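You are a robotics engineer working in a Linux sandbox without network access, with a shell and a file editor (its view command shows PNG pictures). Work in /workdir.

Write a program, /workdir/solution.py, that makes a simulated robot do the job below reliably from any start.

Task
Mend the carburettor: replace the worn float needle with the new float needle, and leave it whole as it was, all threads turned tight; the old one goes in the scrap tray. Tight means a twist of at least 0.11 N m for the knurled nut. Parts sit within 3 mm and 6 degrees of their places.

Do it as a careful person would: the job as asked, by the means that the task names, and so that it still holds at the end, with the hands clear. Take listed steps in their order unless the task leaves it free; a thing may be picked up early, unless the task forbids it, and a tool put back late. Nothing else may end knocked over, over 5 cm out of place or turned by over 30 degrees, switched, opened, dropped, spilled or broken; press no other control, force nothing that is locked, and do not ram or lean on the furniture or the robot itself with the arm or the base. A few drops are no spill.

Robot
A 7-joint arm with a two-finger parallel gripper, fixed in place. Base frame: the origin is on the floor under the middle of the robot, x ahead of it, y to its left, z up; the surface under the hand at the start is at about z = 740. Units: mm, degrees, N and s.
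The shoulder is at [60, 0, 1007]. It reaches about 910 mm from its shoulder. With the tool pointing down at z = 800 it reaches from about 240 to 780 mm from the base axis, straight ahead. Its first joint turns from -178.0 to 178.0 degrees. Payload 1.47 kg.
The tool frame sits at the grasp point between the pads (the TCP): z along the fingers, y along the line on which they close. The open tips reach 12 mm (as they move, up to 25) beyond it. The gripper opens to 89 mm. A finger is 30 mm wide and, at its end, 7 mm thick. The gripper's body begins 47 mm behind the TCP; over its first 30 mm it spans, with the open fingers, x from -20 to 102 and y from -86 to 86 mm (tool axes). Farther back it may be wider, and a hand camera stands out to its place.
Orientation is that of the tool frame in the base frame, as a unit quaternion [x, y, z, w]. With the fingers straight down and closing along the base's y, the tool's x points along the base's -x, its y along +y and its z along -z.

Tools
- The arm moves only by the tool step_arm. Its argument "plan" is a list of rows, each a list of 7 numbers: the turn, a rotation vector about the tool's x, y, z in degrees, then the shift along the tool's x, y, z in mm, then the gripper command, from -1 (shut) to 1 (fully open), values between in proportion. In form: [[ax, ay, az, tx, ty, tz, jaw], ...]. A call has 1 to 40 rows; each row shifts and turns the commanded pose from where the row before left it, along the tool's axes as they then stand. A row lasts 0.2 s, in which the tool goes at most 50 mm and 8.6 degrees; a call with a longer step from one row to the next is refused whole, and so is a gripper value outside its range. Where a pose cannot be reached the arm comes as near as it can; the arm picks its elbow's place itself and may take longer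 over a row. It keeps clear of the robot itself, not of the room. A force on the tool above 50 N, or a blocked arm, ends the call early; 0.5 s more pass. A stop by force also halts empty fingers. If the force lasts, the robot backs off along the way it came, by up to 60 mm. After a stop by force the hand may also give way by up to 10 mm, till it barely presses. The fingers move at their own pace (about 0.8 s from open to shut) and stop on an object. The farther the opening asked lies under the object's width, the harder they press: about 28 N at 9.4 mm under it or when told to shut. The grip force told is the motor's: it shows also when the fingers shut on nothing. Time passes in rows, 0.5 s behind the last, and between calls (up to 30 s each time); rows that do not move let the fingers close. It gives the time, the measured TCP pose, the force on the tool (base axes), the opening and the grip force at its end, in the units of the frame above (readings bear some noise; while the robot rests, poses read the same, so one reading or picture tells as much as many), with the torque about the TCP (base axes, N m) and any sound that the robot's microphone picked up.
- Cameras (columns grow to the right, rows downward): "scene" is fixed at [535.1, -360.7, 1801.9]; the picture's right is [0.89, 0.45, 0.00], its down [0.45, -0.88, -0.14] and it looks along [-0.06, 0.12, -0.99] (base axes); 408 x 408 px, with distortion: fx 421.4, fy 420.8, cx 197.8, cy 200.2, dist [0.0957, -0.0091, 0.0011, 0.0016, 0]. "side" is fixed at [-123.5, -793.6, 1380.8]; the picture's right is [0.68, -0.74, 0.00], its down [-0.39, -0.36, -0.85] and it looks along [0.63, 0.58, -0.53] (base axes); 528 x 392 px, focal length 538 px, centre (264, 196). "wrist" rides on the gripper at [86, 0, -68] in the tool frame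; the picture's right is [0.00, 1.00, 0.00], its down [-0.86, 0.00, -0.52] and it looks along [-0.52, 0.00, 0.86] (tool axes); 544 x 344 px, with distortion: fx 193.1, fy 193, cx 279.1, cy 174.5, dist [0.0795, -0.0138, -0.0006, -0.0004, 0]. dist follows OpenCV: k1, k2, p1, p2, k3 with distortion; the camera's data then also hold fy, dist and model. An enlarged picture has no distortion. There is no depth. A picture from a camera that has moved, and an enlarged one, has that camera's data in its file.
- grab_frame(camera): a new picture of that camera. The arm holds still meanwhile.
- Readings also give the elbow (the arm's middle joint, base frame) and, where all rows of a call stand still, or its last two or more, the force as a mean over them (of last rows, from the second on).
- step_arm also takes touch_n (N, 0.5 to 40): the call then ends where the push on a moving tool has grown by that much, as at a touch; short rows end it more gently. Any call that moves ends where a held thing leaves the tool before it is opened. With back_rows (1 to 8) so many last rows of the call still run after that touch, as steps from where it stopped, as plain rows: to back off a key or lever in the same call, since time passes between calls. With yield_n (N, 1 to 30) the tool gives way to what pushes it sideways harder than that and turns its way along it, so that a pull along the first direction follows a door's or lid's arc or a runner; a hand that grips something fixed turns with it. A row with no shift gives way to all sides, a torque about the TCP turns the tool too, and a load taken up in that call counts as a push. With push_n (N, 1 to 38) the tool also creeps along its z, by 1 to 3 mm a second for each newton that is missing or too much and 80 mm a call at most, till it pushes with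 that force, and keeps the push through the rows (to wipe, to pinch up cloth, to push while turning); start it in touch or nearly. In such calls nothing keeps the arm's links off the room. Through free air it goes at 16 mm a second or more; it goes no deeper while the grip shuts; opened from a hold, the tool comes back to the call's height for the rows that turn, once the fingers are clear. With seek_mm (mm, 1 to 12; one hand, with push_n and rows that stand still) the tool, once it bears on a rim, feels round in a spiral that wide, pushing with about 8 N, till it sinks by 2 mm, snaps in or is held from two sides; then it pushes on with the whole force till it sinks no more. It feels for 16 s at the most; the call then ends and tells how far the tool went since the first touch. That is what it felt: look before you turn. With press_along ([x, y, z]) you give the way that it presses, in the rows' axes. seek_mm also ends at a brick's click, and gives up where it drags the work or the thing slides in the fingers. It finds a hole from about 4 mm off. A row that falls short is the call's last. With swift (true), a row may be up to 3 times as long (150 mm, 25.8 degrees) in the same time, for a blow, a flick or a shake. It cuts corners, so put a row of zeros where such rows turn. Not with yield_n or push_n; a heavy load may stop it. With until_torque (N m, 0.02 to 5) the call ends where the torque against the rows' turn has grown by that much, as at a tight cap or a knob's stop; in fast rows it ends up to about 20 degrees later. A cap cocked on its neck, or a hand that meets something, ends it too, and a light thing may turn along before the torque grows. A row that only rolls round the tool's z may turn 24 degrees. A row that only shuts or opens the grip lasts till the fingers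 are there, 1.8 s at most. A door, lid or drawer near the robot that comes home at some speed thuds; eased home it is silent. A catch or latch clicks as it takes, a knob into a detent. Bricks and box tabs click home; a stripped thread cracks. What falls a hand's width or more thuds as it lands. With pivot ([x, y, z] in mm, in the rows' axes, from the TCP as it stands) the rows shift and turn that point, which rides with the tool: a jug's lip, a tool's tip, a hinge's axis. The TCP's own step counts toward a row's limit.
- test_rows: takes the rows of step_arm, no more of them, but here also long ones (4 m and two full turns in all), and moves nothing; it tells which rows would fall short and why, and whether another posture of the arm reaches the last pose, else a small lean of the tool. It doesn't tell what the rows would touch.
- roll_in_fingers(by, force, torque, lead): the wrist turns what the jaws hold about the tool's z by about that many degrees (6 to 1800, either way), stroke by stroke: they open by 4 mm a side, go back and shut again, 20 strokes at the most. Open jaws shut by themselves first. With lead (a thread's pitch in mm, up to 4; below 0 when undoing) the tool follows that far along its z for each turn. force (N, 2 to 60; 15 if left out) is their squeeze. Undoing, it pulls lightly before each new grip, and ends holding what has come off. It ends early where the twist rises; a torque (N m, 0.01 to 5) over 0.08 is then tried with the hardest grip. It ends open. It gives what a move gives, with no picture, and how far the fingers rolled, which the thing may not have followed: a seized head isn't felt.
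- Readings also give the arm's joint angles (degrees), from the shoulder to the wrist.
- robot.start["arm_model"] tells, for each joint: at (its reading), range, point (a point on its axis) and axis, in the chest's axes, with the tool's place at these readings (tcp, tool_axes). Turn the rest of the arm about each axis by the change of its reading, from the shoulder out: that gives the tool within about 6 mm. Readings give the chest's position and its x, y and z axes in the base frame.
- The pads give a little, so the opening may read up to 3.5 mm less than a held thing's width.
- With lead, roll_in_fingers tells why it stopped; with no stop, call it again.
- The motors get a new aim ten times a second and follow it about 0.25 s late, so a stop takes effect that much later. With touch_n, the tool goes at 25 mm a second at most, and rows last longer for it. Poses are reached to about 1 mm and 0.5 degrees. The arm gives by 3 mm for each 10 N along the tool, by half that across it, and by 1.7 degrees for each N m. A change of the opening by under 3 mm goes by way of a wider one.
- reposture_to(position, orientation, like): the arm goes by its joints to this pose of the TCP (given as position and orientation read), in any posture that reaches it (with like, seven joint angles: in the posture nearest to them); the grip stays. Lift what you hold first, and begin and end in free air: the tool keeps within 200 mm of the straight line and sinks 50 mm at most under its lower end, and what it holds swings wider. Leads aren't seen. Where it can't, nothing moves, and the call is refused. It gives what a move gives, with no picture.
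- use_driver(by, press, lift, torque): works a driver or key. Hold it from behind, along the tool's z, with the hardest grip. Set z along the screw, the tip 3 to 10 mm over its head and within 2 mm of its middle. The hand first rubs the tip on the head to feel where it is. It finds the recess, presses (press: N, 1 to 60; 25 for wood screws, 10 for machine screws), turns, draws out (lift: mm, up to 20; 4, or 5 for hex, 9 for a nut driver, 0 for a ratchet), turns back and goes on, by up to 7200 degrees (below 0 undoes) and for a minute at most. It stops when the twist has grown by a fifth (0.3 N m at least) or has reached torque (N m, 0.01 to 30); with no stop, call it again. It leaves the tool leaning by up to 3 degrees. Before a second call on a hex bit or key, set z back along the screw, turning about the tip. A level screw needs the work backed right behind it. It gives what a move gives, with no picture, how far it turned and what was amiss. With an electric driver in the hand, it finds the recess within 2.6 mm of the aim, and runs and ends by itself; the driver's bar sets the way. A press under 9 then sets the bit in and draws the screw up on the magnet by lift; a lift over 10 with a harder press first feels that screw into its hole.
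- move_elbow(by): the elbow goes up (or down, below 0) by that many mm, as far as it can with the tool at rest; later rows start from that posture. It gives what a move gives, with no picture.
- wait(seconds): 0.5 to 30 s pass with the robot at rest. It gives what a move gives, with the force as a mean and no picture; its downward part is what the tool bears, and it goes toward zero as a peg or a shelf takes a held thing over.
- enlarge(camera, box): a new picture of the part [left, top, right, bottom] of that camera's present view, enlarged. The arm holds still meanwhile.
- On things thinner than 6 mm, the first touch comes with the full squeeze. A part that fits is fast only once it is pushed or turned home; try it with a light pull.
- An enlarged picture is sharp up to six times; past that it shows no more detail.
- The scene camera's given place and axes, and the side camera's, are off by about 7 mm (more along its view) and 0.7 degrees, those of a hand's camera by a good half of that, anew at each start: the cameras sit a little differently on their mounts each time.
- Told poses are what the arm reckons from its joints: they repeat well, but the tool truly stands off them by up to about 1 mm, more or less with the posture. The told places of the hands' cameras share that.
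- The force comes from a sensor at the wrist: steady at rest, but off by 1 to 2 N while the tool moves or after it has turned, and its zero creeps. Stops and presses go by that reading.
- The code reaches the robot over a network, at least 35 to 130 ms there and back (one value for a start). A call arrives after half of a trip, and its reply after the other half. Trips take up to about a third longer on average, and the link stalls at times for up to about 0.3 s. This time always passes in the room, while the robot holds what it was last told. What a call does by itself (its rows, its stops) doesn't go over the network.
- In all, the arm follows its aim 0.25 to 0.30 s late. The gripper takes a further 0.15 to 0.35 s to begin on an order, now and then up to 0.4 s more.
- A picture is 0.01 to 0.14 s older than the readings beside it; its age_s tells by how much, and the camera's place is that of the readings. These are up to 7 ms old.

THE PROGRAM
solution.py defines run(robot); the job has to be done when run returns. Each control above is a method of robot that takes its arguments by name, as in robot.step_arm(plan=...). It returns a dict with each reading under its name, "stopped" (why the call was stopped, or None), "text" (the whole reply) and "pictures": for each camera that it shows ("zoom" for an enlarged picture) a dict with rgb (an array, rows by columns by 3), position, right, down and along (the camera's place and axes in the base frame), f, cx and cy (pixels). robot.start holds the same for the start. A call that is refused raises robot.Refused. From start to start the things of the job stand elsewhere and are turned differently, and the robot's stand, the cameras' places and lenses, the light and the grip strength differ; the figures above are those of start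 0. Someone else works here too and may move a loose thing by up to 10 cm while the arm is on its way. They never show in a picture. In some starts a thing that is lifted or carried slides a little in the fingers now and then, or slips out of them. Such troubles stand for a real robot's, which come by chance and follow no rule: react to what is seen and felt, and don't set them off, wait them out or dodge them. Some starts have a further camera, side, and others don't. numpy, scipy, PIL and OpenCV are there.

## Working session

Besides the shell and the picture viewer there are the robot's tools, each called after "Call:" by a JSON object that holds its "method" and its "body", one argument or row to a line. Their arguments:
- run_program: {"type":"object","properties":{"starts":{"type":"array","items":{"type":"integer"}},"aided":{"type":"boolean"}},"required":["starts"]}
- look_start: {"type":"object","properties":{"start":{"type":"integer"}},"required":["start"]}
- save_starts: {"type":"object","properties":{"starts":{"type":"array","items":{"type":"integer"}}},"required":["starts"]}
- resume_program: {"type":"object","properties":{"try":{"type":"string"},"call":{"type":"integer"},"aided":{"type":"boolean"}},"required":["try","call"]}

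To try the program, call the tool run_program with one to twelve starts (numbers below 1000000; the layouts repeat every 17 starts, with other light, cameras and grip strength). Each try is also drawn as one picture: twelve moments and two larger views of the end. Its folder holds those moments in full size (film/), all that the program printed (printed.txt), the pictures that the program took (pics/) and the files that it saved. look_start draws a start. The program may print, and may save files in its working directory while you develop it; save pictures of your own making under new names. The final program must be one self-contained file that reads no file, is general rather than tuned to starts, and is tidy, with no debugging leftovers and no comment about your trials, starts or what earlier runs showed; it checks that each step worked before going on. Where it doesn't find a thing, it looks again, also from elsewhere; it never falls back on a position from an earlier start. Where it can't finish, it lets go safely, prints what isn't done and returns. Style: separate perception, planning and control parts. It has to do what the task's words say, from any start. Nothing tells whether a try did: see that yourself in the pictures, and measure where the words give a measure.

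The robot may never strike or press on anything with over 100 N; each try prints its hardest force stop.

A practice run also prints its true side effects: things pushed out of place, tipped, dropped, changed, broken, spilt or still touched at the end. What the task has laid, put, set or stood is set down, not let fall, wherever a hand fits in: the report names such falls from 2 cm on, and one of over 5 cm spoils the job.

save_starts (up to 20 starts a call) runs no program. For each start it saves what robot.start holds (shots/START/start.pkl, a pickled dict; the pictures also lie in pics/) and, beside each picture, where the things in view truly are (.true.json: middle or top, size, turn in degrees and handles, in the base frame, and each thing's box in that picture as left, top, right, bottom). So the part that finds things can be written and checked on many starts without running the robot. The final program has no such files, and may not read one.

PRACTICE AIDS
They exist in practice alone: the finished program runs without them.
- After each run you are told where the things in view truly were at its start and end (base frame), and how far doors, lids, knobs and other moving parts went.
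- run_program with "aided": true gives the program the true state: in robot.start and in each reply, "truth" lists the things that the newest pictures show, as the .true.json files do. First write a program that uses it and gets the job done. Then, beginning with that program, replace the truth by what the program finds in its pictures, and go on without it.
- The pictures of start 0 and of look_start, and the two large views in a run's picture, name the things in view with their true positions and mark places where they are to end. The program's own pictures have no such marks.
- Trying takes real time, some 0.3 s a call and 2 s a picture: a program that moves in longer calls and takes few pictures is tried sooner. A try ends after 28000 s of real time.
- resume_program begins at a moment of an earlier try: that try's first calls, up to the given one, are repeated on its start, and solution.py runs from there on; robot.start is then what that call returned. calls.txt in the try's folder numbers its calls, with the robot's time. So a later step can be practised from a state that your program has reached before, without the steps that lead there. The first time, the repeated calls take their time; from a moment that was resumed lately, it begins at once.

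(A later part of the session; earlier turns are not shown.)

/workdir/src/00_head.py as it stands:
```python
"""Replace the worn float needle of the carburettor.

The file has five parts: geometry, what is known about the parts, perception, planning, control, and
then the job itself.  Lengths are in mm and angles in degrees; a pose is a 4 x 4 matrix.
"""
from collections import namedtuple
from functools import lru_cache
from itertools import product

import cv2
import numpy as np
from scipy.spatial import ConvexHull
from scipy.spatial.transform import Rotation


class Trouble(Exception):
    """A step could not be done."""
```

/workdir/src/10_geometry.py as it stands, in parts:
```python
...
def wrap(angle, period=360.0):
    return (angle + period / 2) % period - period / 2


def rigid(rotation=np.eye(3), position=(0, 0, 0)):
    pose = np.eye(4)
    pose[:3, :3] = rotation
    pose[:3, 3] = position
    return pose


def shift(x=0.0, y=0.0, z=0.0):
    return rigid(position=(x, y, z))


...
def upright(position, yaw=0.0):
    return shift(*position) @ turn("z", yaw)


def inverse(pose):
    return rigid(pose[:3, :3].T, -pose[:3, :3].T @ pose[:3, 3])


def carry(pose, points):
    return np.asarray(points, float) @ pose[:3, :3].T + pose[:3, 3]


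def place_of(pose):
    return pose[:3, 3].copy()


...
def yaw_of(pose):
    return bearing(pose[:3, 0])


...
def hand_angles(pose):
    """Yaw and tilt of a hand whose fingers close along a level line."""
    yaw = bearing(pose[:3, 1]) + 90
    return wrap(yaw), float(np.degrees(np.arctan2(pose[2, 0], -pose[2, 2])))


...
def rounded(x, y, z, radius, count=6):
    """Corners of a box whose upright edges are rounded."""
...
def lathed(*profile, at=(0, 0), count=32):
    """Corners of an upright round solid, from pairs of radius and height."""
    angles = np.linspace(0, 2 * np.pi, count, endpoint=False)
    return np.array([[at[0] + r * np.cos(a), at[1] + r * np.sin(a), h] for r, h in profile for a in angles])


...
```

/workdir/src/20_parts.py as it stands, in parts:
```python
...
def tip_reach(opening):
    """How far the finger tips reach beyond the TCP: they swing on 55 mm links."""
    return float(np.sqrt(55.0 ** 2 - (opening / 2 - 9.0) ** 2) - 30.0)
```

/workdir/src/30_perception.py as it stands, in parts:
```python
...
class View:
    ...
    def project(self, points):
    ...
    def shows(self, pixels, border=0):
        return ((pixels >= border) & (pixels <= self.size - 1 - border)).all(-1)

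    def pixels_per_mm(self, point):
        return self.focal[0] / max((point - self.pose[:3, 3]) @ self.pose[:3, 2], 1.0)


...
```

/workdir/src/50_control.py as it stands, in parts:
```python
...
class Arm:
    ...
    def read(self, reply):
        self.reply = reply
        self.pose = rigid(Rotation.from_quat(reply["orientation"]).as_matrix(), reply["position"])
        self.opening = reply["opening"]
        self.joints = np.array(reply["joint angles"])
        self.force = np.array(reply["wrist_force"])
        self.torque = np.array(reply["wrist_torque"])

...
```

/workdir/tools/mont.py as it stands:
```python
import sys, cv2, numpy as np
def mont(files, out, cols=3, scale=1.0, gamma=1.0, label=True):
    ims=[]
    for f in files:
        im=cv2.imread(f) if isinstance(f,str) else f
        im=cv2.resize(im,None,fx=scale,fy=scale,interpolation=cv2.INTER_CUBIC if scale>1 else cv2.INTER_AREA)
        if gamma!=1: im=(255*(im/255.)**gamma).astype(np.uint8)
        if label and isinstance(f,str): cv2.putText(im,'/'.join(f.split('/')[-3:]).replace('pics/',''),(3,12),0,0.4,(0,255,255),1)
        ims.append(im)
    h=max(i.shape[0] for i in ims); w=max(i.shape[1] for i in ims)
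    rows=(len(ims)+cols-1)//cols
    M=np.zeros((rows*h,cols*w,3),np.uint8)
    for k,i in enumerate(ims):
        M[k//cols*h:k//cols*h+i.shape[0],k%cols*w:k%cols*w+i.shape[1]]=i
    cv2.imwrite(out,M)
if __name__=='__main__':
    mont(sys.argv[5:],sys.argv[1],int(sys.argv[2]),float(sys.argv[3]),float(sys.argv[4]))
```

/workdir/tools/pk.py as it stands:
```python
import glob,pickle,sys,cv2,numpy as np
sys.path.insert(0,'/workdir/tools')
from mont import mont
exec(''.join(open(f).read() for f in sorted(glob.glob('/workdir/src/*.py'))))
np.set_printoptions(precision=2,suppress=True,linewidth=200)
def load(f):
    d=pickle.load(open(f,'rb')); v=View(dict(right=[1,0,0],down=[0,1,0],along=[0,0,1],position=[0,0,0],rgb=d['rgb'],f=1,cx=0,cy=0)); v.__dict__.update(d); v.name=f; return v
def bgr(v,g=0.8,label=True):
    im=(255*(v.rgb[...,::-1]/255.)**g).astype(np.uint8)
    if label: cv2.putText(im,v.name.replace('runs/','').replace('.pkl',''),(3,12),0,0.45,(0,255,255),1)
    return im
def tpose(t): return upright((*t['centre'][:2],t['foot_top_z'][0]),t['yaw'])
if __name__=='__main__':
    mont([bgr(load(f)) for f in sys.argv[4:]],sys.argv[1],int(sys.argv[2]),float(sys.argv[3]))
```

View /workdir/v/a.png

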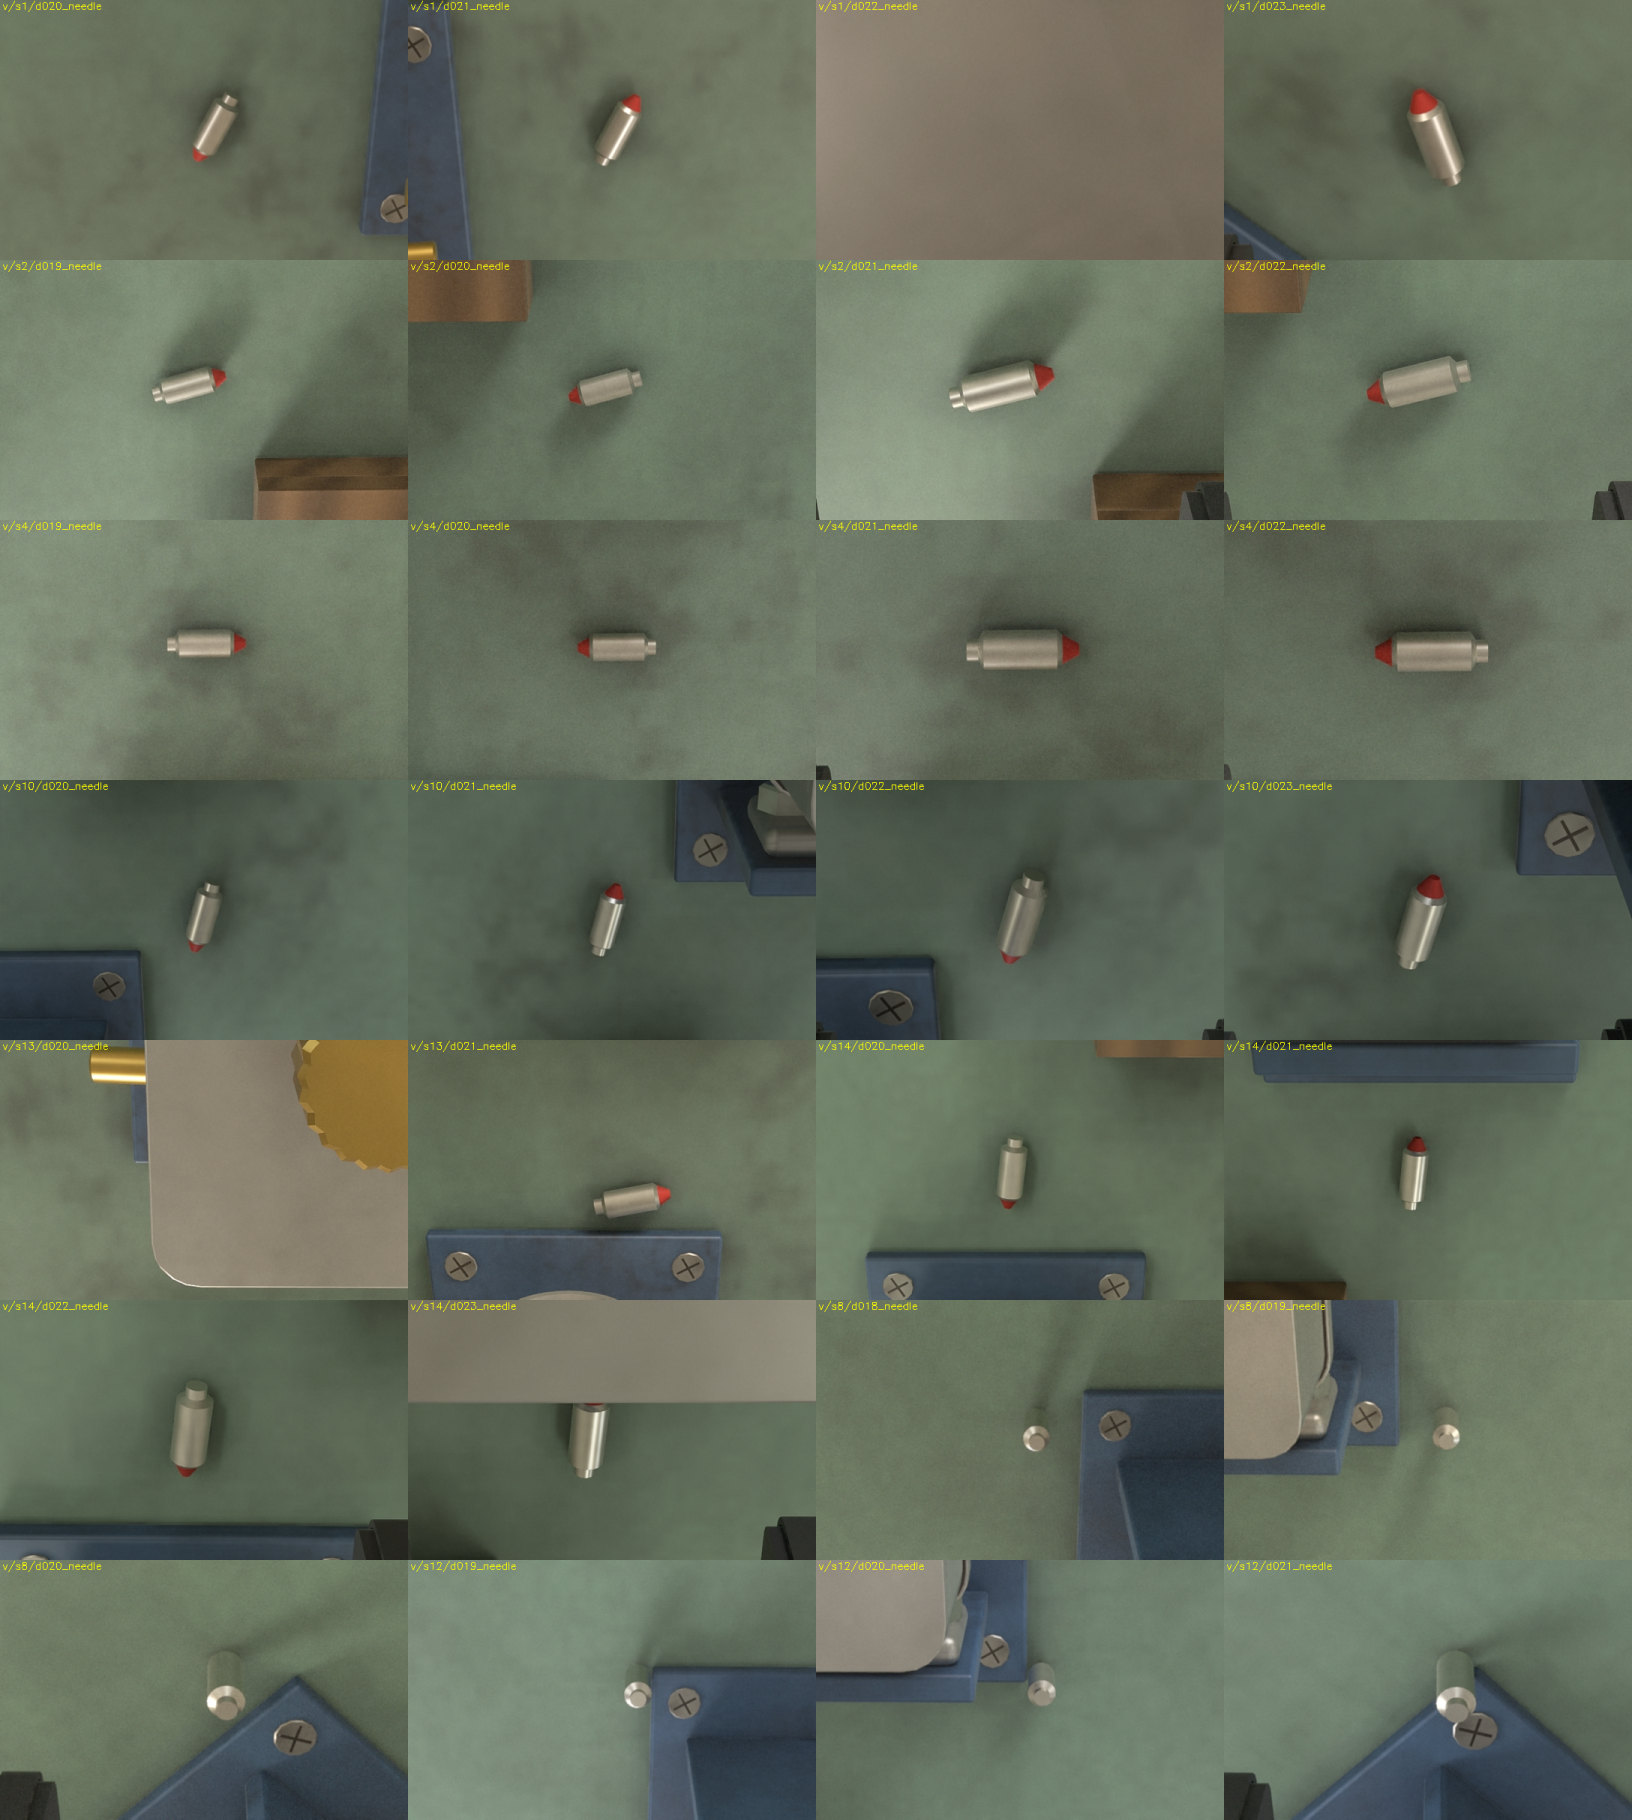

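```bash
cd /workdir; cat > src/32_outline.py <<'EOF'
# ---- Fitting the outline of a known shape ------------------------------------------------------------

Fit = namedtuple("Fit", "pose support")
Rim = namedtuple("Rim", "view points pixels normals cues")


def rim_of(view, solids, pose, spacing=5.0):
    """Visible points on the outlines of the solids, with their pixels and outward normals."""
    placed = [carry(pose, solid.corners) for solid in solids]
    drawn = [view.project(corners) for corners in placed]
    masks = [view.mask([pixels]) if solid.opaque else None for solid, pixels in zip(solids, drawn)]
    found = []
    for index, (solid, corners, pixels) in enumerate(zip(solids, placed, drawn)):
        if solid.cue is None:
            continue
        order = cv2.convexHull(pixels.astype(np.float32), returnPoints=False)[:, 0]
        ring, flat = corners[np.r_[order, order[0]]], pixels[np.r_[order, order[0]]]
        edges = np.diff(flat, axis=0)
        lengths = np.linalg.norm(edges, axis=1) + 1e-9
        ends = np.cumsum(lengths)
        marks = np.linspace(0, ends[-1], int(np.clip(ends[-1] / spacing, 16, 160)), endpoint=False) + 1e-3
        edge = np.searchsorted(ends, marks)
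        share = (1 - (ends[edge] - marks) / lengths[edge])[:, None]
        points = ring[edge] * (1 - share) + ring[edge + 1] * share
        at = view.project(points)
        normals = edges[edge, ::-1] * (1, -1) / lengths[edge, None]
        normals *= np.sign(((at - at.mean(0)) * normals).sum())
        seen = view.shows(at, 2) & ~view.lookup(view.hidden, at)
        for other, mask in enumerate(masks):
            if mask is not None and other != index:
                seen &= ~view.lookup(mask, at + 1.5 * normals)
        found.append((points[seen], at[seen], normals[seen], np.tile(solid.cue, (seen.sum(), 1))))
    return Rim(view, *map(np.vstack, zip(*found)))


def edge_strength(rim, reach, width):
    """For each rim point and each pixel along its normal: how well an edge of its kind shows (0 to 1)."""
    pad = int(3 * width) + 1
    offsets = np.arange(-reach - pad, reach + pad + 1)
    at = (rim.pixels[:, None] + offsets[:, None] * rim.normals[:, None]).astype(np.float32)
    colours = cv2.remap(rim.view.logs, at[..., 0], at[..., 1], cv2.INTER_LINEAR, borderMode=cv2.BORDER_REPLICATE)
    taps = np.arange(-pad, pad + 1)
    kernel = -taps * np.exp(-0.5 * (taps / width) ** 2)
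    steps = cv2.filter2D(colours, -1, (2 * kernel / np.abs(kernel).sum())[None])[:, pad:-pad]
    signed = np.einsum("nmc,nc->nm", steps, rim.cues)
    unsigned = np.linalg.norm(steps + 3 * (steps - steps.mean(2, keepdims=True)), axis=2) * 3
    strength = np.maximum(np.where(rim.cues.any(1)[:, None], signed, unsigned), 0)
    return strength / (1 + strength)


def fit_outline(sights, pose, spread, axes=np.eye(3)):
    """Moves a shape till its outline lies on edges of the pictures.

    sights are pairs of a view and solids; spread is how far the pose may be off along and about the axes.
    """
    spread = np.array(spread, float)
    random = np.random.default_rng(0)
    total = np.zeros(6)

    def nudge(amounts):
        step = amounts * spread
        spin = Rotation.from_rotvec(axes @ step[3:], degrees=True).as_matrix()
        return rigid(spin, place_of(pose) + axes @ step[:3] - spin @ place_of(pose))

    for scale in (1.0, 0.5, 0.2, 0.0, 0.0, 0.0):
        rims = [rim for rim in (rim_of(view, solids, pose) for view, solids in sights) if len(rim.points)]
        if not rims:
            return Fit(pose, 0.0)
        slopes = np.vstack([np.column_stack([
            ((rim.view.project(carry(nudge(0.01 * unit), rim.points)) - rim.pixels) * rim.normals).sum(1) / 0.01
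            for unit in np.eye(6)]) for rim in rims])
        reach = int(np.clip(scale * np.linalg.norm(slopes, axis=1).max(), 4, 90))
        strength = np.vstack([edge_strength(rim, reach, max(1.0, reach / 14)) for rim in rims])
        rows = np.arange(len(slopes))
        if scale:
            step = np.zeros(6)
            for size in scale * np.array([1.0, 0.4, 0.15]):
                tries = step + np.vstack([np.zeros(6), random.uniform(-size, size, (1200, 6))]) * (spread > 0)
                columns = np.clip(np.rint(tries @ slopes.T).astype(int) + reach, 0, 2 * reach)
                scores = strength[rows, columns].mean(1) - 0.01 * ((total + tries) ** 2).sum(1)
                step = tries[scores.argmax()]
        else:
            peak = 1 + (strength * np.exp(-0.5 * (np.arange(-reach, reach + 1) / 4) ** 2))[:, 1:-1].argmax(1)
            left, middle, right = (strength[rows, peak + k] for k in (-1, 0, 1))
            gaps = peak - reach + np.clip((right - left) / np.maximum(4 * middle - 2 * left - 2 * right, 1e-6), -1, 1)
            weighted = slopes.T * (middle ** 2 / (1 + gaps ** 2))
            step = np.linalg.solve(weighted @ slopes + 2 * np.eye(6), weighted @ gaps - 2 * total)
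        pose = nudge(step) @ pose
        total += step
    return Fit(pose, float(strength[:, reach - 1:reach + 2].max(1).mean()))


EOF
python3 - <<'EOF'
s=open('/workdir/src/30_perception.py').read()
s=s.replace('''    def pixels_per_mm''','''    def lookup(self, image, pixels):
        """The image's values at these pixels."""
        at = np.clip(np.rint(pixels).astype(int), 0, self.size - 1)
        return image[at[..., 1], at[..., 0]]

    def mask(self, outlines, grow=0):
        """The pixels inside the convex hulls of these sets of pixels."""
        image = np.zeros(self.size[::-1], np.uint8)
        for pixels in outlines:
            cv2.fillConvexPoly(image, cv2.convexHull(np.rint(8 * pixels).astype(np.int32)), 1, shift=3)
        return cv2.dilate(image, np.ones((2 * grow + 1,) * 2, np.uint8)) > 0

    @cached_property
    def logs(self):
        """Logarithms of the colours: light and shade add the same to all three."""
        return np.log(cv2.GaussianBlur(self.rgb.astype(np.float32), (0, 0), 0.7) + 6)

    @cached_property
    def hidden(self):
        """The pixels that the hand's own fingers cover."""
        if self.hand is None:
            return self.mask([])
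        outlines = [self.project(carry(self.hand, solid.corners)) for solid in finger_shape(self.opening)]
        return self.mask(outlines, 3)

    def pixels_per_mm''')
open('/workdir/src/30_perception.py','w').write(s)
s=open('/workdir/src/00_head.py').read()
s=s.replace("import lru_cache","import cached_property, lru_cache")
open('/workdir/src/00_head.py','w').write(s)
EOF
cat > src/22_shapes.py <<'EOF'
# What the cameras look for: convex solids, each with a cue.  A cue weighs the logarithms of red, green
# and blue so that the sum is higher inside the solid's outline than outside; ANY takes every edge.
Solid = namedtuple("Solid", "corners cue opaque", defaults=(True,))
WARM, RED, BLUE = (5, 0, -5), (12, -12, 0), (-5, 0, 5)
DARK, LIGHT, ANY = (-1.5, -1.5, -1.5), (1.5, 1.5, 1.5), (0, 0, 0)

NUT_SHAPE = [Solid(lathed((10.7, 1.5), (10.7, 13.3), (10.0, 14.0)), WARM)]
CHAMBER_SHAPE = [Solid(rounded((-35, 35), (-29, 29), (33.5,), 8), ANY, False)]


def finger_shape(opening, cue=None):
    half, tip = opening / 2, tip_reach(opening)
    solids = []
    for side in (-1, 1):
        def slab(width, inner, outer, start, end, radius):
            corners = rounded((-width, width), (tip - start, tip - end), (half + inner, half + outer), radius, 4)
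            return corners[:, [0, 2, 1]] * (1, side, 1)
        solids += [Solid(slab(14, 0, 2, 38, 1, 2), cue), Solid(slab(15, 2, 7, 40, 0, 2), cue),
                   Solid(slab(8, 7, 14, 45, 8, 1), cue), Solid(slab(15, 2, 25, 70, 36, 1), None)]
    return solids


EOF
cat >> tools/pk.py <<'EOF'
def draw(v,solids,pose,im=None,col=(0,0,255),k=1):
    if im is None: im=cv2.resize(bgr(v),None,fx=k,fy=k,interpolation=cv2.INTER_CUBIC)
    r=rim_of(v,solids,pose,4)
    for p in r.pixels: cv2.circle(im,tuple(np.rint(((p+.5)*k-.5)*8).astype(int)),4*k//2+2,col,-1,cv2.LINE_AA,3)
    return im
def views(s,tag): return [load(f) for f in sorted(glob.glob(f'/workdir/v/s{s}/d*_{tag}.pkl'))]
def truth(s): return load(sorted(glob.glob(f'/workdir/v/s{s}/d*.pkl'))[-1]).truth
def carb_of(s):
    c=truth(s)['float chamber']; return upright((*c['centre'][:2],740),c['yaw'])
EOF
python3 - <<'EOF'
s=open('/workdir/tools/pk.py').read()
i=s.index("if __name__"); j=s.index("def draw")
s=s[:i]+s[j:]+s[i:j]
s=s.replace("v.name.replace('runs/','')","v.name.replace('/workdir/','').replace('runs/','')")
open('/workdir/tools/pk.py','w').write(s)
EOF
cat > tools/t1.py <<'EOF'
from pk import *
import time
ims=[]
for s in (0,7,10):
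    C=carb_of(s)
    for v in views(s,'carb')+views(s,'nut'):
        t=time.time()
        n=fit_outline([(v,NUT_SHAPE)],C@shift(z=107),(6,6,0,0,0,0))
        cover=[Solid(NUT_SHAPE[0].corners+[0,0,35],None)]
        c=fit_outline([(v,CHAMBER_SHAPE+cover)],upright((*place_of(n.pose)[:2],812),yaw_of(C)),(2,2,0,0,0,8))
        print(s,'%.0f'%wrap(hand_angles(v.hand)[0]-yaw_of(C)),place_of(inverse(C)@n.pose),'%.2f'%n.support,place_of(inverse(C)@c.pose),'%.2f %.2f'%(yaw_of(inverse(C)@c.pose),c.support),'%.2fs'%(time.time()-t))
        im=draw(v,NUT_SHAPE,n.pose); draw(v,CHAMBER_SHAPE+cover,c.pose,im,(255,0,0)); ims.append(im)
mont(ims[2:5]+ims[10:13]+ims[18:21],'v/a.png',3)
EOF
python3 tools/t1.py
```

```text
0 180 [  6.39   1.62 107.  ] 0.70 [ 7.42  3.28 72.  ] -0.39 0.38 0.07s
0 120 [  4.52  -3.98 107.  ] 0.69 [ 6.04 -1.62 72.  ] -0.57 0.42 0.04s
0 60 [ -1.54  -5.42 107.  ] 0.70 [-2.63 -2.95 72.  ] -0.13 0.43 0.06s
0 -150 [  7.53   4.86 107.  ] 0.56 [ 7.93  7.06 72.  ] -0.47 0.41 0.07s
0 150 [  8.97  -2.26 107.  ] 0.56 [ 9.55 -4.32 72.  ] -0.29 0.35 0.06s
0 90 [ -0.06  -8.78 107.  ] 0.56 [-1.74 -8.98 72.  ] -0.62 0.36 0.07s
0 30 [ -7.62  -4.39 107.  ] 0.56 [-7.9  -6.59 72.  ] -0.32 0.35 0.08s
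0 -30 [ -7.74   4.25 107.  ] 0.57 [-9.48  4.6  72.  ] -0.08 0.41 0.06s
7 180 [ -0.16  -0.91 107.  ] 0.65 [ 1.02 -2.35 72.  ] 0.38 0.47 0.05s
7 120 [ -0.35  -0.35 107.  ] 0.65 [-1.19 -1.67 72.  ] 0.31 0.46 0.05s
7 60 [  0.06  -0.91 107.  ] 0.63 [-0.52 -1.51 72.  ] 0.25 0.51 0.05s
7 -150 [ -0.12  -1.4  107.  ] 0.43 [ 0.37 -4.5  72.  ] -0.12 0.54 0.06s
7 150 [ -1.18  -1.13 107.  ] 0.43 [-0.55 -2.15 72.  ] 0.34 0.42 0.06s
7 90 [ -0.12  -0.18 107.  ] 0.45 [ 1.36  0.06 72.  ] 0.23 0.46 0.06s
7 30 [  1.     0.29 107.  ] 0.44 [ 0.38 -0.89 72.  ] 0.42 0.45 0.06s
7 -30 [  1.02  -1.28 107.  ] 0.42 [ 1.27 -4.54 72.  ] 1.16 0.64 0.05s
10 -180 [  2.86  -0.8  107.  ] 0.71 [ 2.12 -0.97 72.  ] 0.25 0.68 0.05s
10 120 [  0.44  -1.94 107.  ] 0.69 [ 0.22 -2.18 72.  ] 0.71 0.62 0.05s
10 60 [ -1.27  -1.1  107.  ] 0.68 [-0.87 -1.29 72.  ] 0.39 0.65 0.05s
10 -150 [  3.01   0.6  107.  ] 0.60 [ 2.48 -1.08 72.  ] 0.51 0.50 0.06s
10 150 [  2.31  -2.19 107.  ] 0.55 [ 1.48 -2.03 72.  ] 0.33 0.44 0.06s
10 90 [ -0.47  -3.1  107.  ] 0.54 [-1.57 -1.77 72.  ] 0.89 0.54 0.05s
10 30 [ -2.59  -0.81 107.  ] 0.61 [-0.69  0.94 72.  ] 0.55 0.53 0.06s
10 -30 [  0.04   1.22 107.  ] 0.51 [-1.37  0.52 72.  ] 0.25 0.49 0.06s
```

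View /workdir/v/a.png

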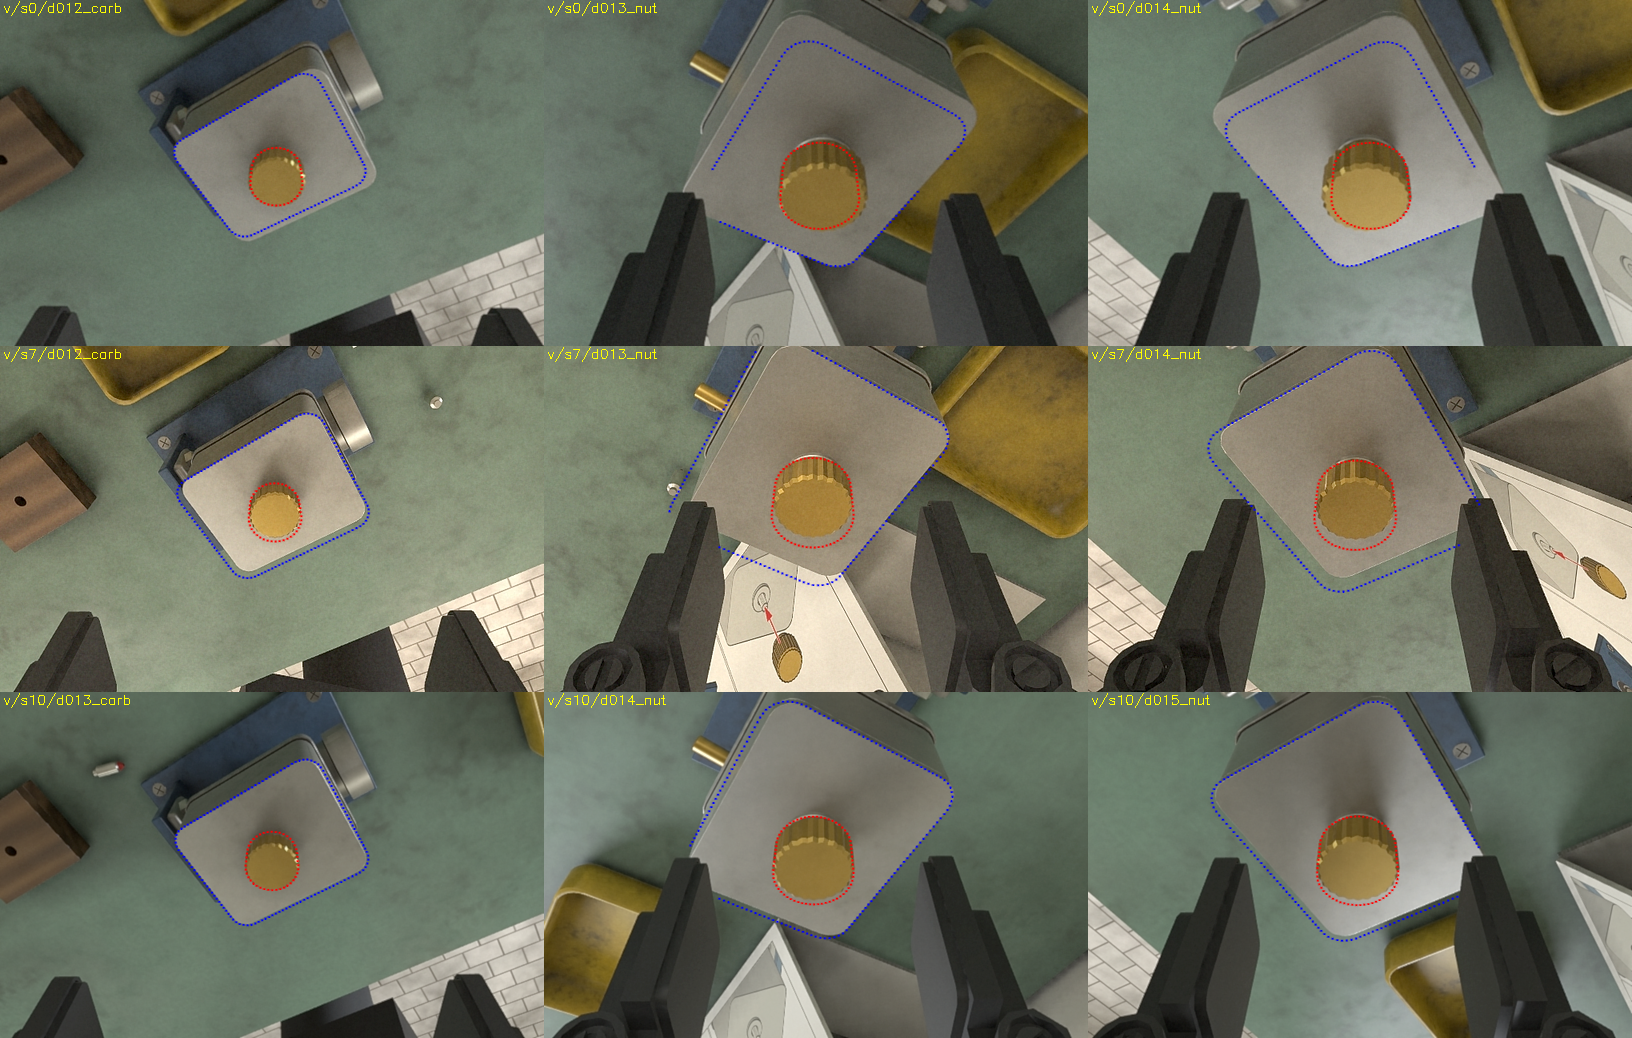

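```bash
cd /workdir; cat > tools/ba.py <<'EOF'
from pk import *
import copy
def mcorr(m): return rigid(Rotation.from_rotvec(m[3:],degrees=True).as_matrix(),m[:3])
def with_mount(v,m):
    v.__dict__.setdefault('pose0',v.pose); v.pose=v.pose0@mcorr(m); return v
def targets(v,solids,pose,reach):
    out=[]
    for i,s in enumerate(solids):
        if s.cue is None: continue
        ss=[x if j==i else x._replace(cue=None) for j,x in enumerate(solids)]
        r=rim_of(v,ss,pose,7)
        if not len(r.points): continue
        st=edge_strength(r,reach,1.0)*np.exp(-.5*(np.arange(-reach,reach+1)/reach)**2); pk=1+st[:,1:-1].argmax(1); rows=np.arange(len(pk))
        l,m,rr=(st[rows,pk+k] for k in(-1,0,1)); g=pk-reach+np.clip((rr-l)/np.maximum(4*m-2*l-2*rr,1e-6),-1,1)
        ok=m>0.25
        out.append((i,(r.pixels+g[:,None]*r.normals)[ok],m[ok]))
    return out
def resid(v,solids,pose,tg):
    out=[np.zeros(0)]
    for i,P,w in tg:
        px=v.project(carry(pose,solids[i].corners)); o=cv2.convexHull(px.astype(np.float32),returnPoints=False)[:,0]; a=px[o]; e=np.roll(a,-1,0)-a
        L=np.linalg.norm(e,axis=1); k=L>1e-3; n=(e[:,::-1]*(1,-1))[k]/L[k,None]; a=a[k]; n*=np.sign(((a-a.mean(0))*n).sum())
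        out.append((P@n.T-(a*n).sum(1)).max(1)*w if len(P) else np.zeros(0))
    return np.concatenate(out)
def solve(groups,g0,gsig,reaches=(8,5,4,3,3),verbose=True):
    """groups: dicts with x (local params), sig, sights(g,x)->[(view,solids,pose)]"""
    names=list(g0); g=np.array([g0[k] for k in names],float); gp=g.copy(); gs=np.array([gsig.get(k,1.0) for k in names])
    D=lambda g:dict(zip(names,g))
    for reach in reaches:
        H=np.diag(1/gs**2); b=-(g-gp)/gs**2; back=[]; allr=[]
        for G in groups:
            x=G['x']; tg=[targets(v,s,p,reach) for v,s,p in G['sights'](D(g),x)]
            f=lambda g,x:np.concatenate([resid(v,s,p,t) for (v,s,p),t in zip(G['sights'](D(g),x),tg)])
            r=f(g,x); w=0.1/(1+(r/(0.15*reach))**2); allr.append(r)
            Jx=np.column_stack([(f(g,x+.02*e)-r)/.02 for e in np.eye(len(x))]); Jg=np.column_stack([(f(g+.02*e,x)-r)/.02 for e in np.eye(len(g))]) if len(g) else np.zeros((len(r),0))
            A=(Jx.T*w)@Jx+np.diag(1/G['sig']**2); B=(Jx.T*w)@Jg; bx=-(Jx.T*w)@r-(x-G.get('x0',0))/G['sig']**2
            Ai=np.linalg.inv(A); H+=(Jg.T*w)@Jg-B.T@Ai@B; b+=-(Jg.T*w)@r-B.T@Ai@bx; back.append((Ai,B,bx))
        dg=np.linalg.solve(H,b) if len(g) else np.zeros(0); g=g+dg
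        for G,(Ai,B,bx) in zip(groups,back): G['x']=G['x']+Ai@(bx-B@dg)
        if verbose: print(reach,'med %.2f'%np.median(np.abs(np.concatenate(allr))),{k:round(float(x),2) for k,x in D(g).items()},flush=True)
    for G in groups: G['sights'](D(g),G['x'])
    return D(g)
EOF
cat > tools/t2.py <<'EOF'
from ba import *
from scipy.optimize import least_squares
def shape(g):
    return [Solid(lathed((g['nr'],g['nb']+35),(g['nr'],48.2),(g['nr']-.7,49.0)),WARM),Solid(rounded((-g['cx'],g['cx']),(-g['cy'],g['cy']),(g['ch'],),g['cr']),ANY,False)]
g0=dict(nr=10.7,nb=1.5,cx=34.5,cy=28.5,ch=33.5,cr=8)
groups=[]
for s in range(17):
    C=carb_of(s); vs=views(s,'carb')+views(s,'nut'); obs=[]
    for v in vs:
        n=fit_outline([(v,NUT_SHAPE)],C@shift(z=107),(5,5,12,0,0,0),v.pose[:3,:3])
        f=fit_outline([(v,shape(g0))],n.pose@shift(z=-35),(1.5,1.5,8,0,0,1),v.pose[:3,:3]); obs.append(carry(inverse(v.pose)@f.pose,(0,0,45)))
    def r(x): return np.r_[np.concatenate([carry(v.pose@mcorr(x[:6]),o)-carry(C,(x[6],x[7],117)) for v,o in zip(vs,obs)]),x[3:6]*5]
    x=least_squares(r,np.zeros(8),loss='soft_l1',f_scale=.5).x
    def sights(g,x,vs=vs,C=C):
        sh=shape(g); P=C@upright((x[6],x[7],72),x[8]); return [(with_mount(v,x[:6]),sh,P) for v in vs]
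    groups.append(dict(x=np.r_[x,0],sig=np.array([4,4,8,.5,.5,.5,2,2,1.]),sights=sights,s=s,vs=vs))
g=solve(groups,g0,dict(cr=3,nb=2))
for G in groups: print(G['s'],G['x'])
pickle.dump({G['s']:G['x'] for G in groups},open('/workdir/v/mounts.pkl','wb'))
ims=[]
for k in (0,7,10):
    ims+=[draw(*x) for x in groups[k]['sights'](g,groups[k]['x'])[2:5]]
mont(ims,'v/a.png',3)
EOF
time python3 tools/t2.py
```

```text
8 med 0.51 {'nr': 10.87, 'nb': 3.86, 'cx': 35.04, 'cy': 28.97, 'ch': 33.18, 'cr': 7.36}
5 med 0.23 {'nr': 10.9, 'nb': 4.08, 'cx': 35.11, 'cy': 29.03, 'ch': 33.15, 'cr': 7.17}
4 med 0.18 {'nr': 10.91, 'nb': 4.17, 'cx': 35.12, 'cy': 29.04, 'ch': 33.14, 'cr': 7.1}
3 med 0.14 {'nr': 10.91, 'nb': 4.21, 'cx': 35.12, 'cy': 29.04, 'ch': 33.14, 'cr': 7.07}
3 med 0.14 {'nr': 10.91, 'nb': 4.24, 'cx': 35.12, 'cy': 29.04, 'ch': 33.14, 'cr': 7.06}
0 [-0.38 -4.8   7.23  0.   -0.32 -0.21  0.06  0.15 -0.14]
1 [-1.49 -0.72  3.64 -0.15 -0.04  0.06 -0.75  0.31  0.1 ]
2 [ 3.    1.11 -4.67 -0.12  0.08 -0.   -0.73  0.12  0.13]
3 [ 4.1  -3.81 -1.85 -0.11  0.06 -0.06  0.02  0.21  0.04]
4 [-0.89  2.    6.64  0.41  0.11  0.07  0.31 -0.07 -0.06]
5 [ 0.64 -3.1   0.39 -0.26 -0.1  -0.05 -0.04 -0.13  0.11]
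6 [ 5.78 -1.97  6.5   0.18  0.09 -0.07  0.38  0.    0.12]
7 [  0.96   1.91 -10.7    0.01  -0.25  -0.11   0.3   -1.05   0.26]
8 [-3.39  1.64 -5.82 -0.05 -0.11 -0.02  0.08 -0.2  -0.17]
9 [-2.47 -0.59  2.78 -0.11  0.06  0.1  -0.4   0.04  0.02]
10 [ 0.91 -2.   -4.55 -0.2  -0.02  0.06  0.23 -0.    0.36]
11 [-1.44 -0.83 -3.22  0.02 -0.22 -0.11 -0.43  0.17 -0.03]
12 [-3.66  2.35  1.61  0.1  -0.46 -0.22  0.27 -0.24 -0.18]
13 [-4.03 -7.03  1.5   0.16 -0.32 -0.17 -0.89 -0.04 -0.3 ]
14 [ 3.53  0.72 -6.31  0.04 -0.04 -0.12  0.35  0.97  0.02]
15 [ 0.83  0.21  4.72 -0.35  0.06  0.12 -0.07  0.15  0.33]
16 [ 0.4  -0.83 -2.23  0.31  0.09 -0.   -0.37 -1.01 -0.13]
real	0m13.337s
user	0m20.627s
sys	0m0.432s
```

View /workdir/v/a.png

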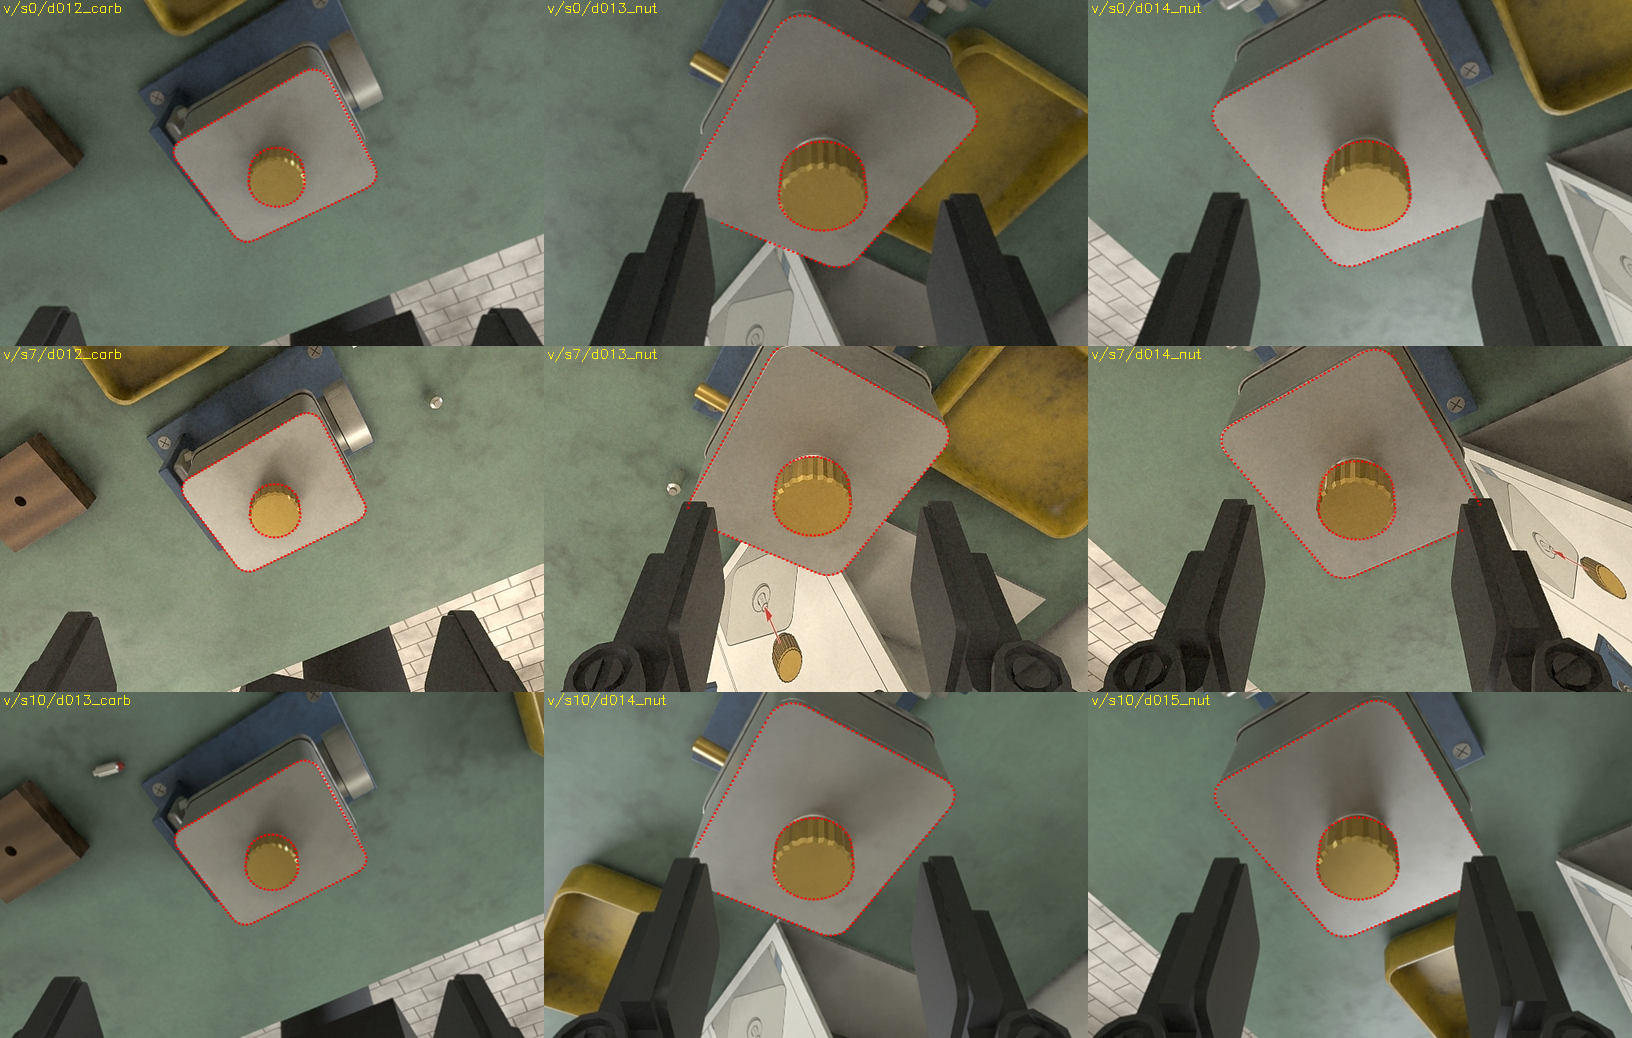

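```bash
cd /workdir; cat > tools/t3.py <<'EOF'
from ba import *
M=pickle.load(open('/workdir/v/mounts.pkl','rb'))
def fshape(g,opening,cue=DARK):
    half, tip = opening / 2, tip_reach(opening)
    solids = []
    for side in (-1, 1):
        def slab(width, inner, outer, start, end, radius):
            corners = rounded((-width, width), (tip - start, tip - end), (half + inner, half + outer), radius, 4)
            return corners[:, [0, 2, 1]] * (1, side, 1)
        solids += [Solid(slab(g['pw'], g['pi'], 2.5, 33, g['pe'], g['pr']), cue), Solid(slab(g['fw'], g['fi'], g['fo'], 35, g['fe'], g['fr']), cue),
                   Solid(slab(g['bw'], 6, g['bo'], 45, g['be'], 1), cue), Solid(slab(17, -2, 30, 70, 29, 1), None)]
    return solids
g0=dict(pw=14,pi=0,pe=1,pr=2,fw=15,fi=2,fo=7,fe=0,fr=2,bw=8,bo=13,be=8)
groups=[]
for s in range(17):
    vs=[with_mount(v,M[s][:6]) for v in views(s,'fing')]
    for v in vs: v.hidden=v.mask([])
    def sights(g,x,vs=vs): return [(v,fshape(g,v.opening),v.hand@shift(*x)) for v in vs]
    groups.append(dict(x=np.zeros(3),sig=np.array([.2,.2,.2]),sights=sights,s=s,vs=vs))
g=solve(groups,g0,dict(bw=3,bo=3,be=3),reaches=(14,10,8,5,4,3,3))
for G in groups: print(G['s'],G['x'],[v.opening for v in G['vs']])
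ims=[]
for k in (0,7,10):
    ims+=[draw(*x,k=1.2) for x in groups[k]['sights'](g,groups[k]['x'])]
mont(ims,'v/a.png',3)
EOF
time python3 tools/t3.py
```

```text
14 med 0.95 {'pw': 14.52, 'pi': 0.05, 'pe': 1.34, 'pr': 2.35, 'fw': 15.93, 'fi': 2.0, 'fo': 6.91, 'fe': 0.5, 'fr': 3.0, 'bw': 7.51, 'bo': 13.76, 'be': 8.11}
10 med 0.35 {'pw': 14.57, 'pi': 0.05, 'pe': 1.39, 'pr': 2.34, 'fw': 16.01, 'fi': 2.0, 'fo': 6.91, 'fe': 0.57, 'fr': 3.05, 'bw': 7.73, 'bo': 13.87, 'be': 9.05}
8 med 0.29 {'pw': 14.56, 'pi': 0.04, 'pe': 1.41, 'pr': 2.3, 'fw': 16.02, 'fi': 1.99, 'fo': 6.91, 'fe': 0.61, 'fr': 3.0, 'bw': 7.85, 'bo': 13.88, 'be': 9.95}
5 med 0.23 {'pw': 14.55, 'pi': 0.04, 'pe': 1.41, 'pr': 2.24, 'fw': 16.02, 'fi': 1.99, 'fo': 6.91, 'fe': 0.64, 'fr': 2.91, 'bw': 7.9, 'bo': 13.88, 'be': 10.3}
4 med 0.20 {'pw': 14.54, 'pi': 0.04, 'pe': 1.41, 'pr': 2.2, 'fw': 16.01, 'fi': 1.98, 'fo': 6.91, 'fe': 0.67, 'fr': 2.84, 'bw': 7.92, 'bo': 13.87, 'be': 10.5}
3 med 0.16 {'pw': 14.53, 'pi': 0.04, 'pe': 1.41, 'pr': 2.18, 'fw': 16.01, 'fi': 1.98, 'fo': 6.91, 'fe': 0.71, 'fr': 2.76, 'bw': 7.93, 'bo': 13.88, 'be': 10.59}
3 med 0.16 {'pw': 14.52, 'pi': 0.04, 'pe': 1.41, 'pr': 2.17, 'fw': 16.0, 'fi': 1.98, 'fo': 6.91, 'fe': 0.71, 'fr': 2.75, 'bw': 7.93, 'bo': 13.88, 'be': 10.67}
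0 [-0.01  0.05  0.  ] [69.9, 40.0, 8.1]
1 [0.09 0.03 0.24] [70.0, 40.0, 8.0]
2 [-0.02 -0.   -0.17] [69.9, 39.9, 8.0]
3 [-0.05  0.07 -0.14] [70.0, 40.0, 7.9]
4 [-0.01 -0.07 -0.08] [70.0, 40.0, 8.1]
5 [-0.14 -0.08 -0.07] [69.9, 40.0, 8.1]
6 [ 0.23 -0.22  0.25] [70.0, 40.0, 8.0]
7 [-0.03  0.05 -0.09] [70.0, 40.0, 8.0]
8 [-0.03  0.1   0.02] [70.0, 40.0, 7.9]
9 [-0.06 -0.21 -0.05] [69.9, 40.0, 8.1]
10 [ 0.05  0.05 -0.03] [69.8, 40.0, 7.9]
11 [ 0.09 -0.01 -0.02] [70.0, 40.0, 8.0]
12 [-0.08 -0.02 -0.03] [70.0, 40.0, 8.0]
13 [-0.05  0.   -0.02] [69.9, 40.0, 8.1]
14 [ 0.15 -0.14  0.16] [69.9, 40.0, 8.1]
15 [ 0.05 -0.07  0.08] [70.0, 40.0, 8.0]
16 [-0.13 -0.03 -0.1 ] [70.0, 40.0, 8.0]Traceback (most recent call last):
  File "/workdir/tools/t3.py", line 24, in <module>
    ims+=[draw(*x,k=1.2) for x in groups[k]['sights'](g,groups[k]['x'])]
          ~~~~^^^^^^^^^^
  File "/workdir/tools/pk.py", line 16, in draw
    for p in r.pixels: cv2.circle(im,tuple(np.rint(((p+.5)*k-.5)*8).astype(int)),4*k//2+2,col,-1,cv2.LINE_AA,3)
                       ~~~~~~~~~~^^^^^^^^^^^^^^^^^^^^^^^^^^^^^^^^^^^^^^^^^^^^^^^^^^^^^^^^^^^^^^^^^^^^^^^^^^^^^^
cv2.error: OpenCV(4.12.0) :-1: error: (-5:Bad argument) in function 'circle'
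> Overload resolution failed:
>  - Argument 'radius' is required to be an integer
>  - Argument 'radius' is required to be an integer


real	0m22.745s
user	0m22.710s
sys	0m0.167s
```

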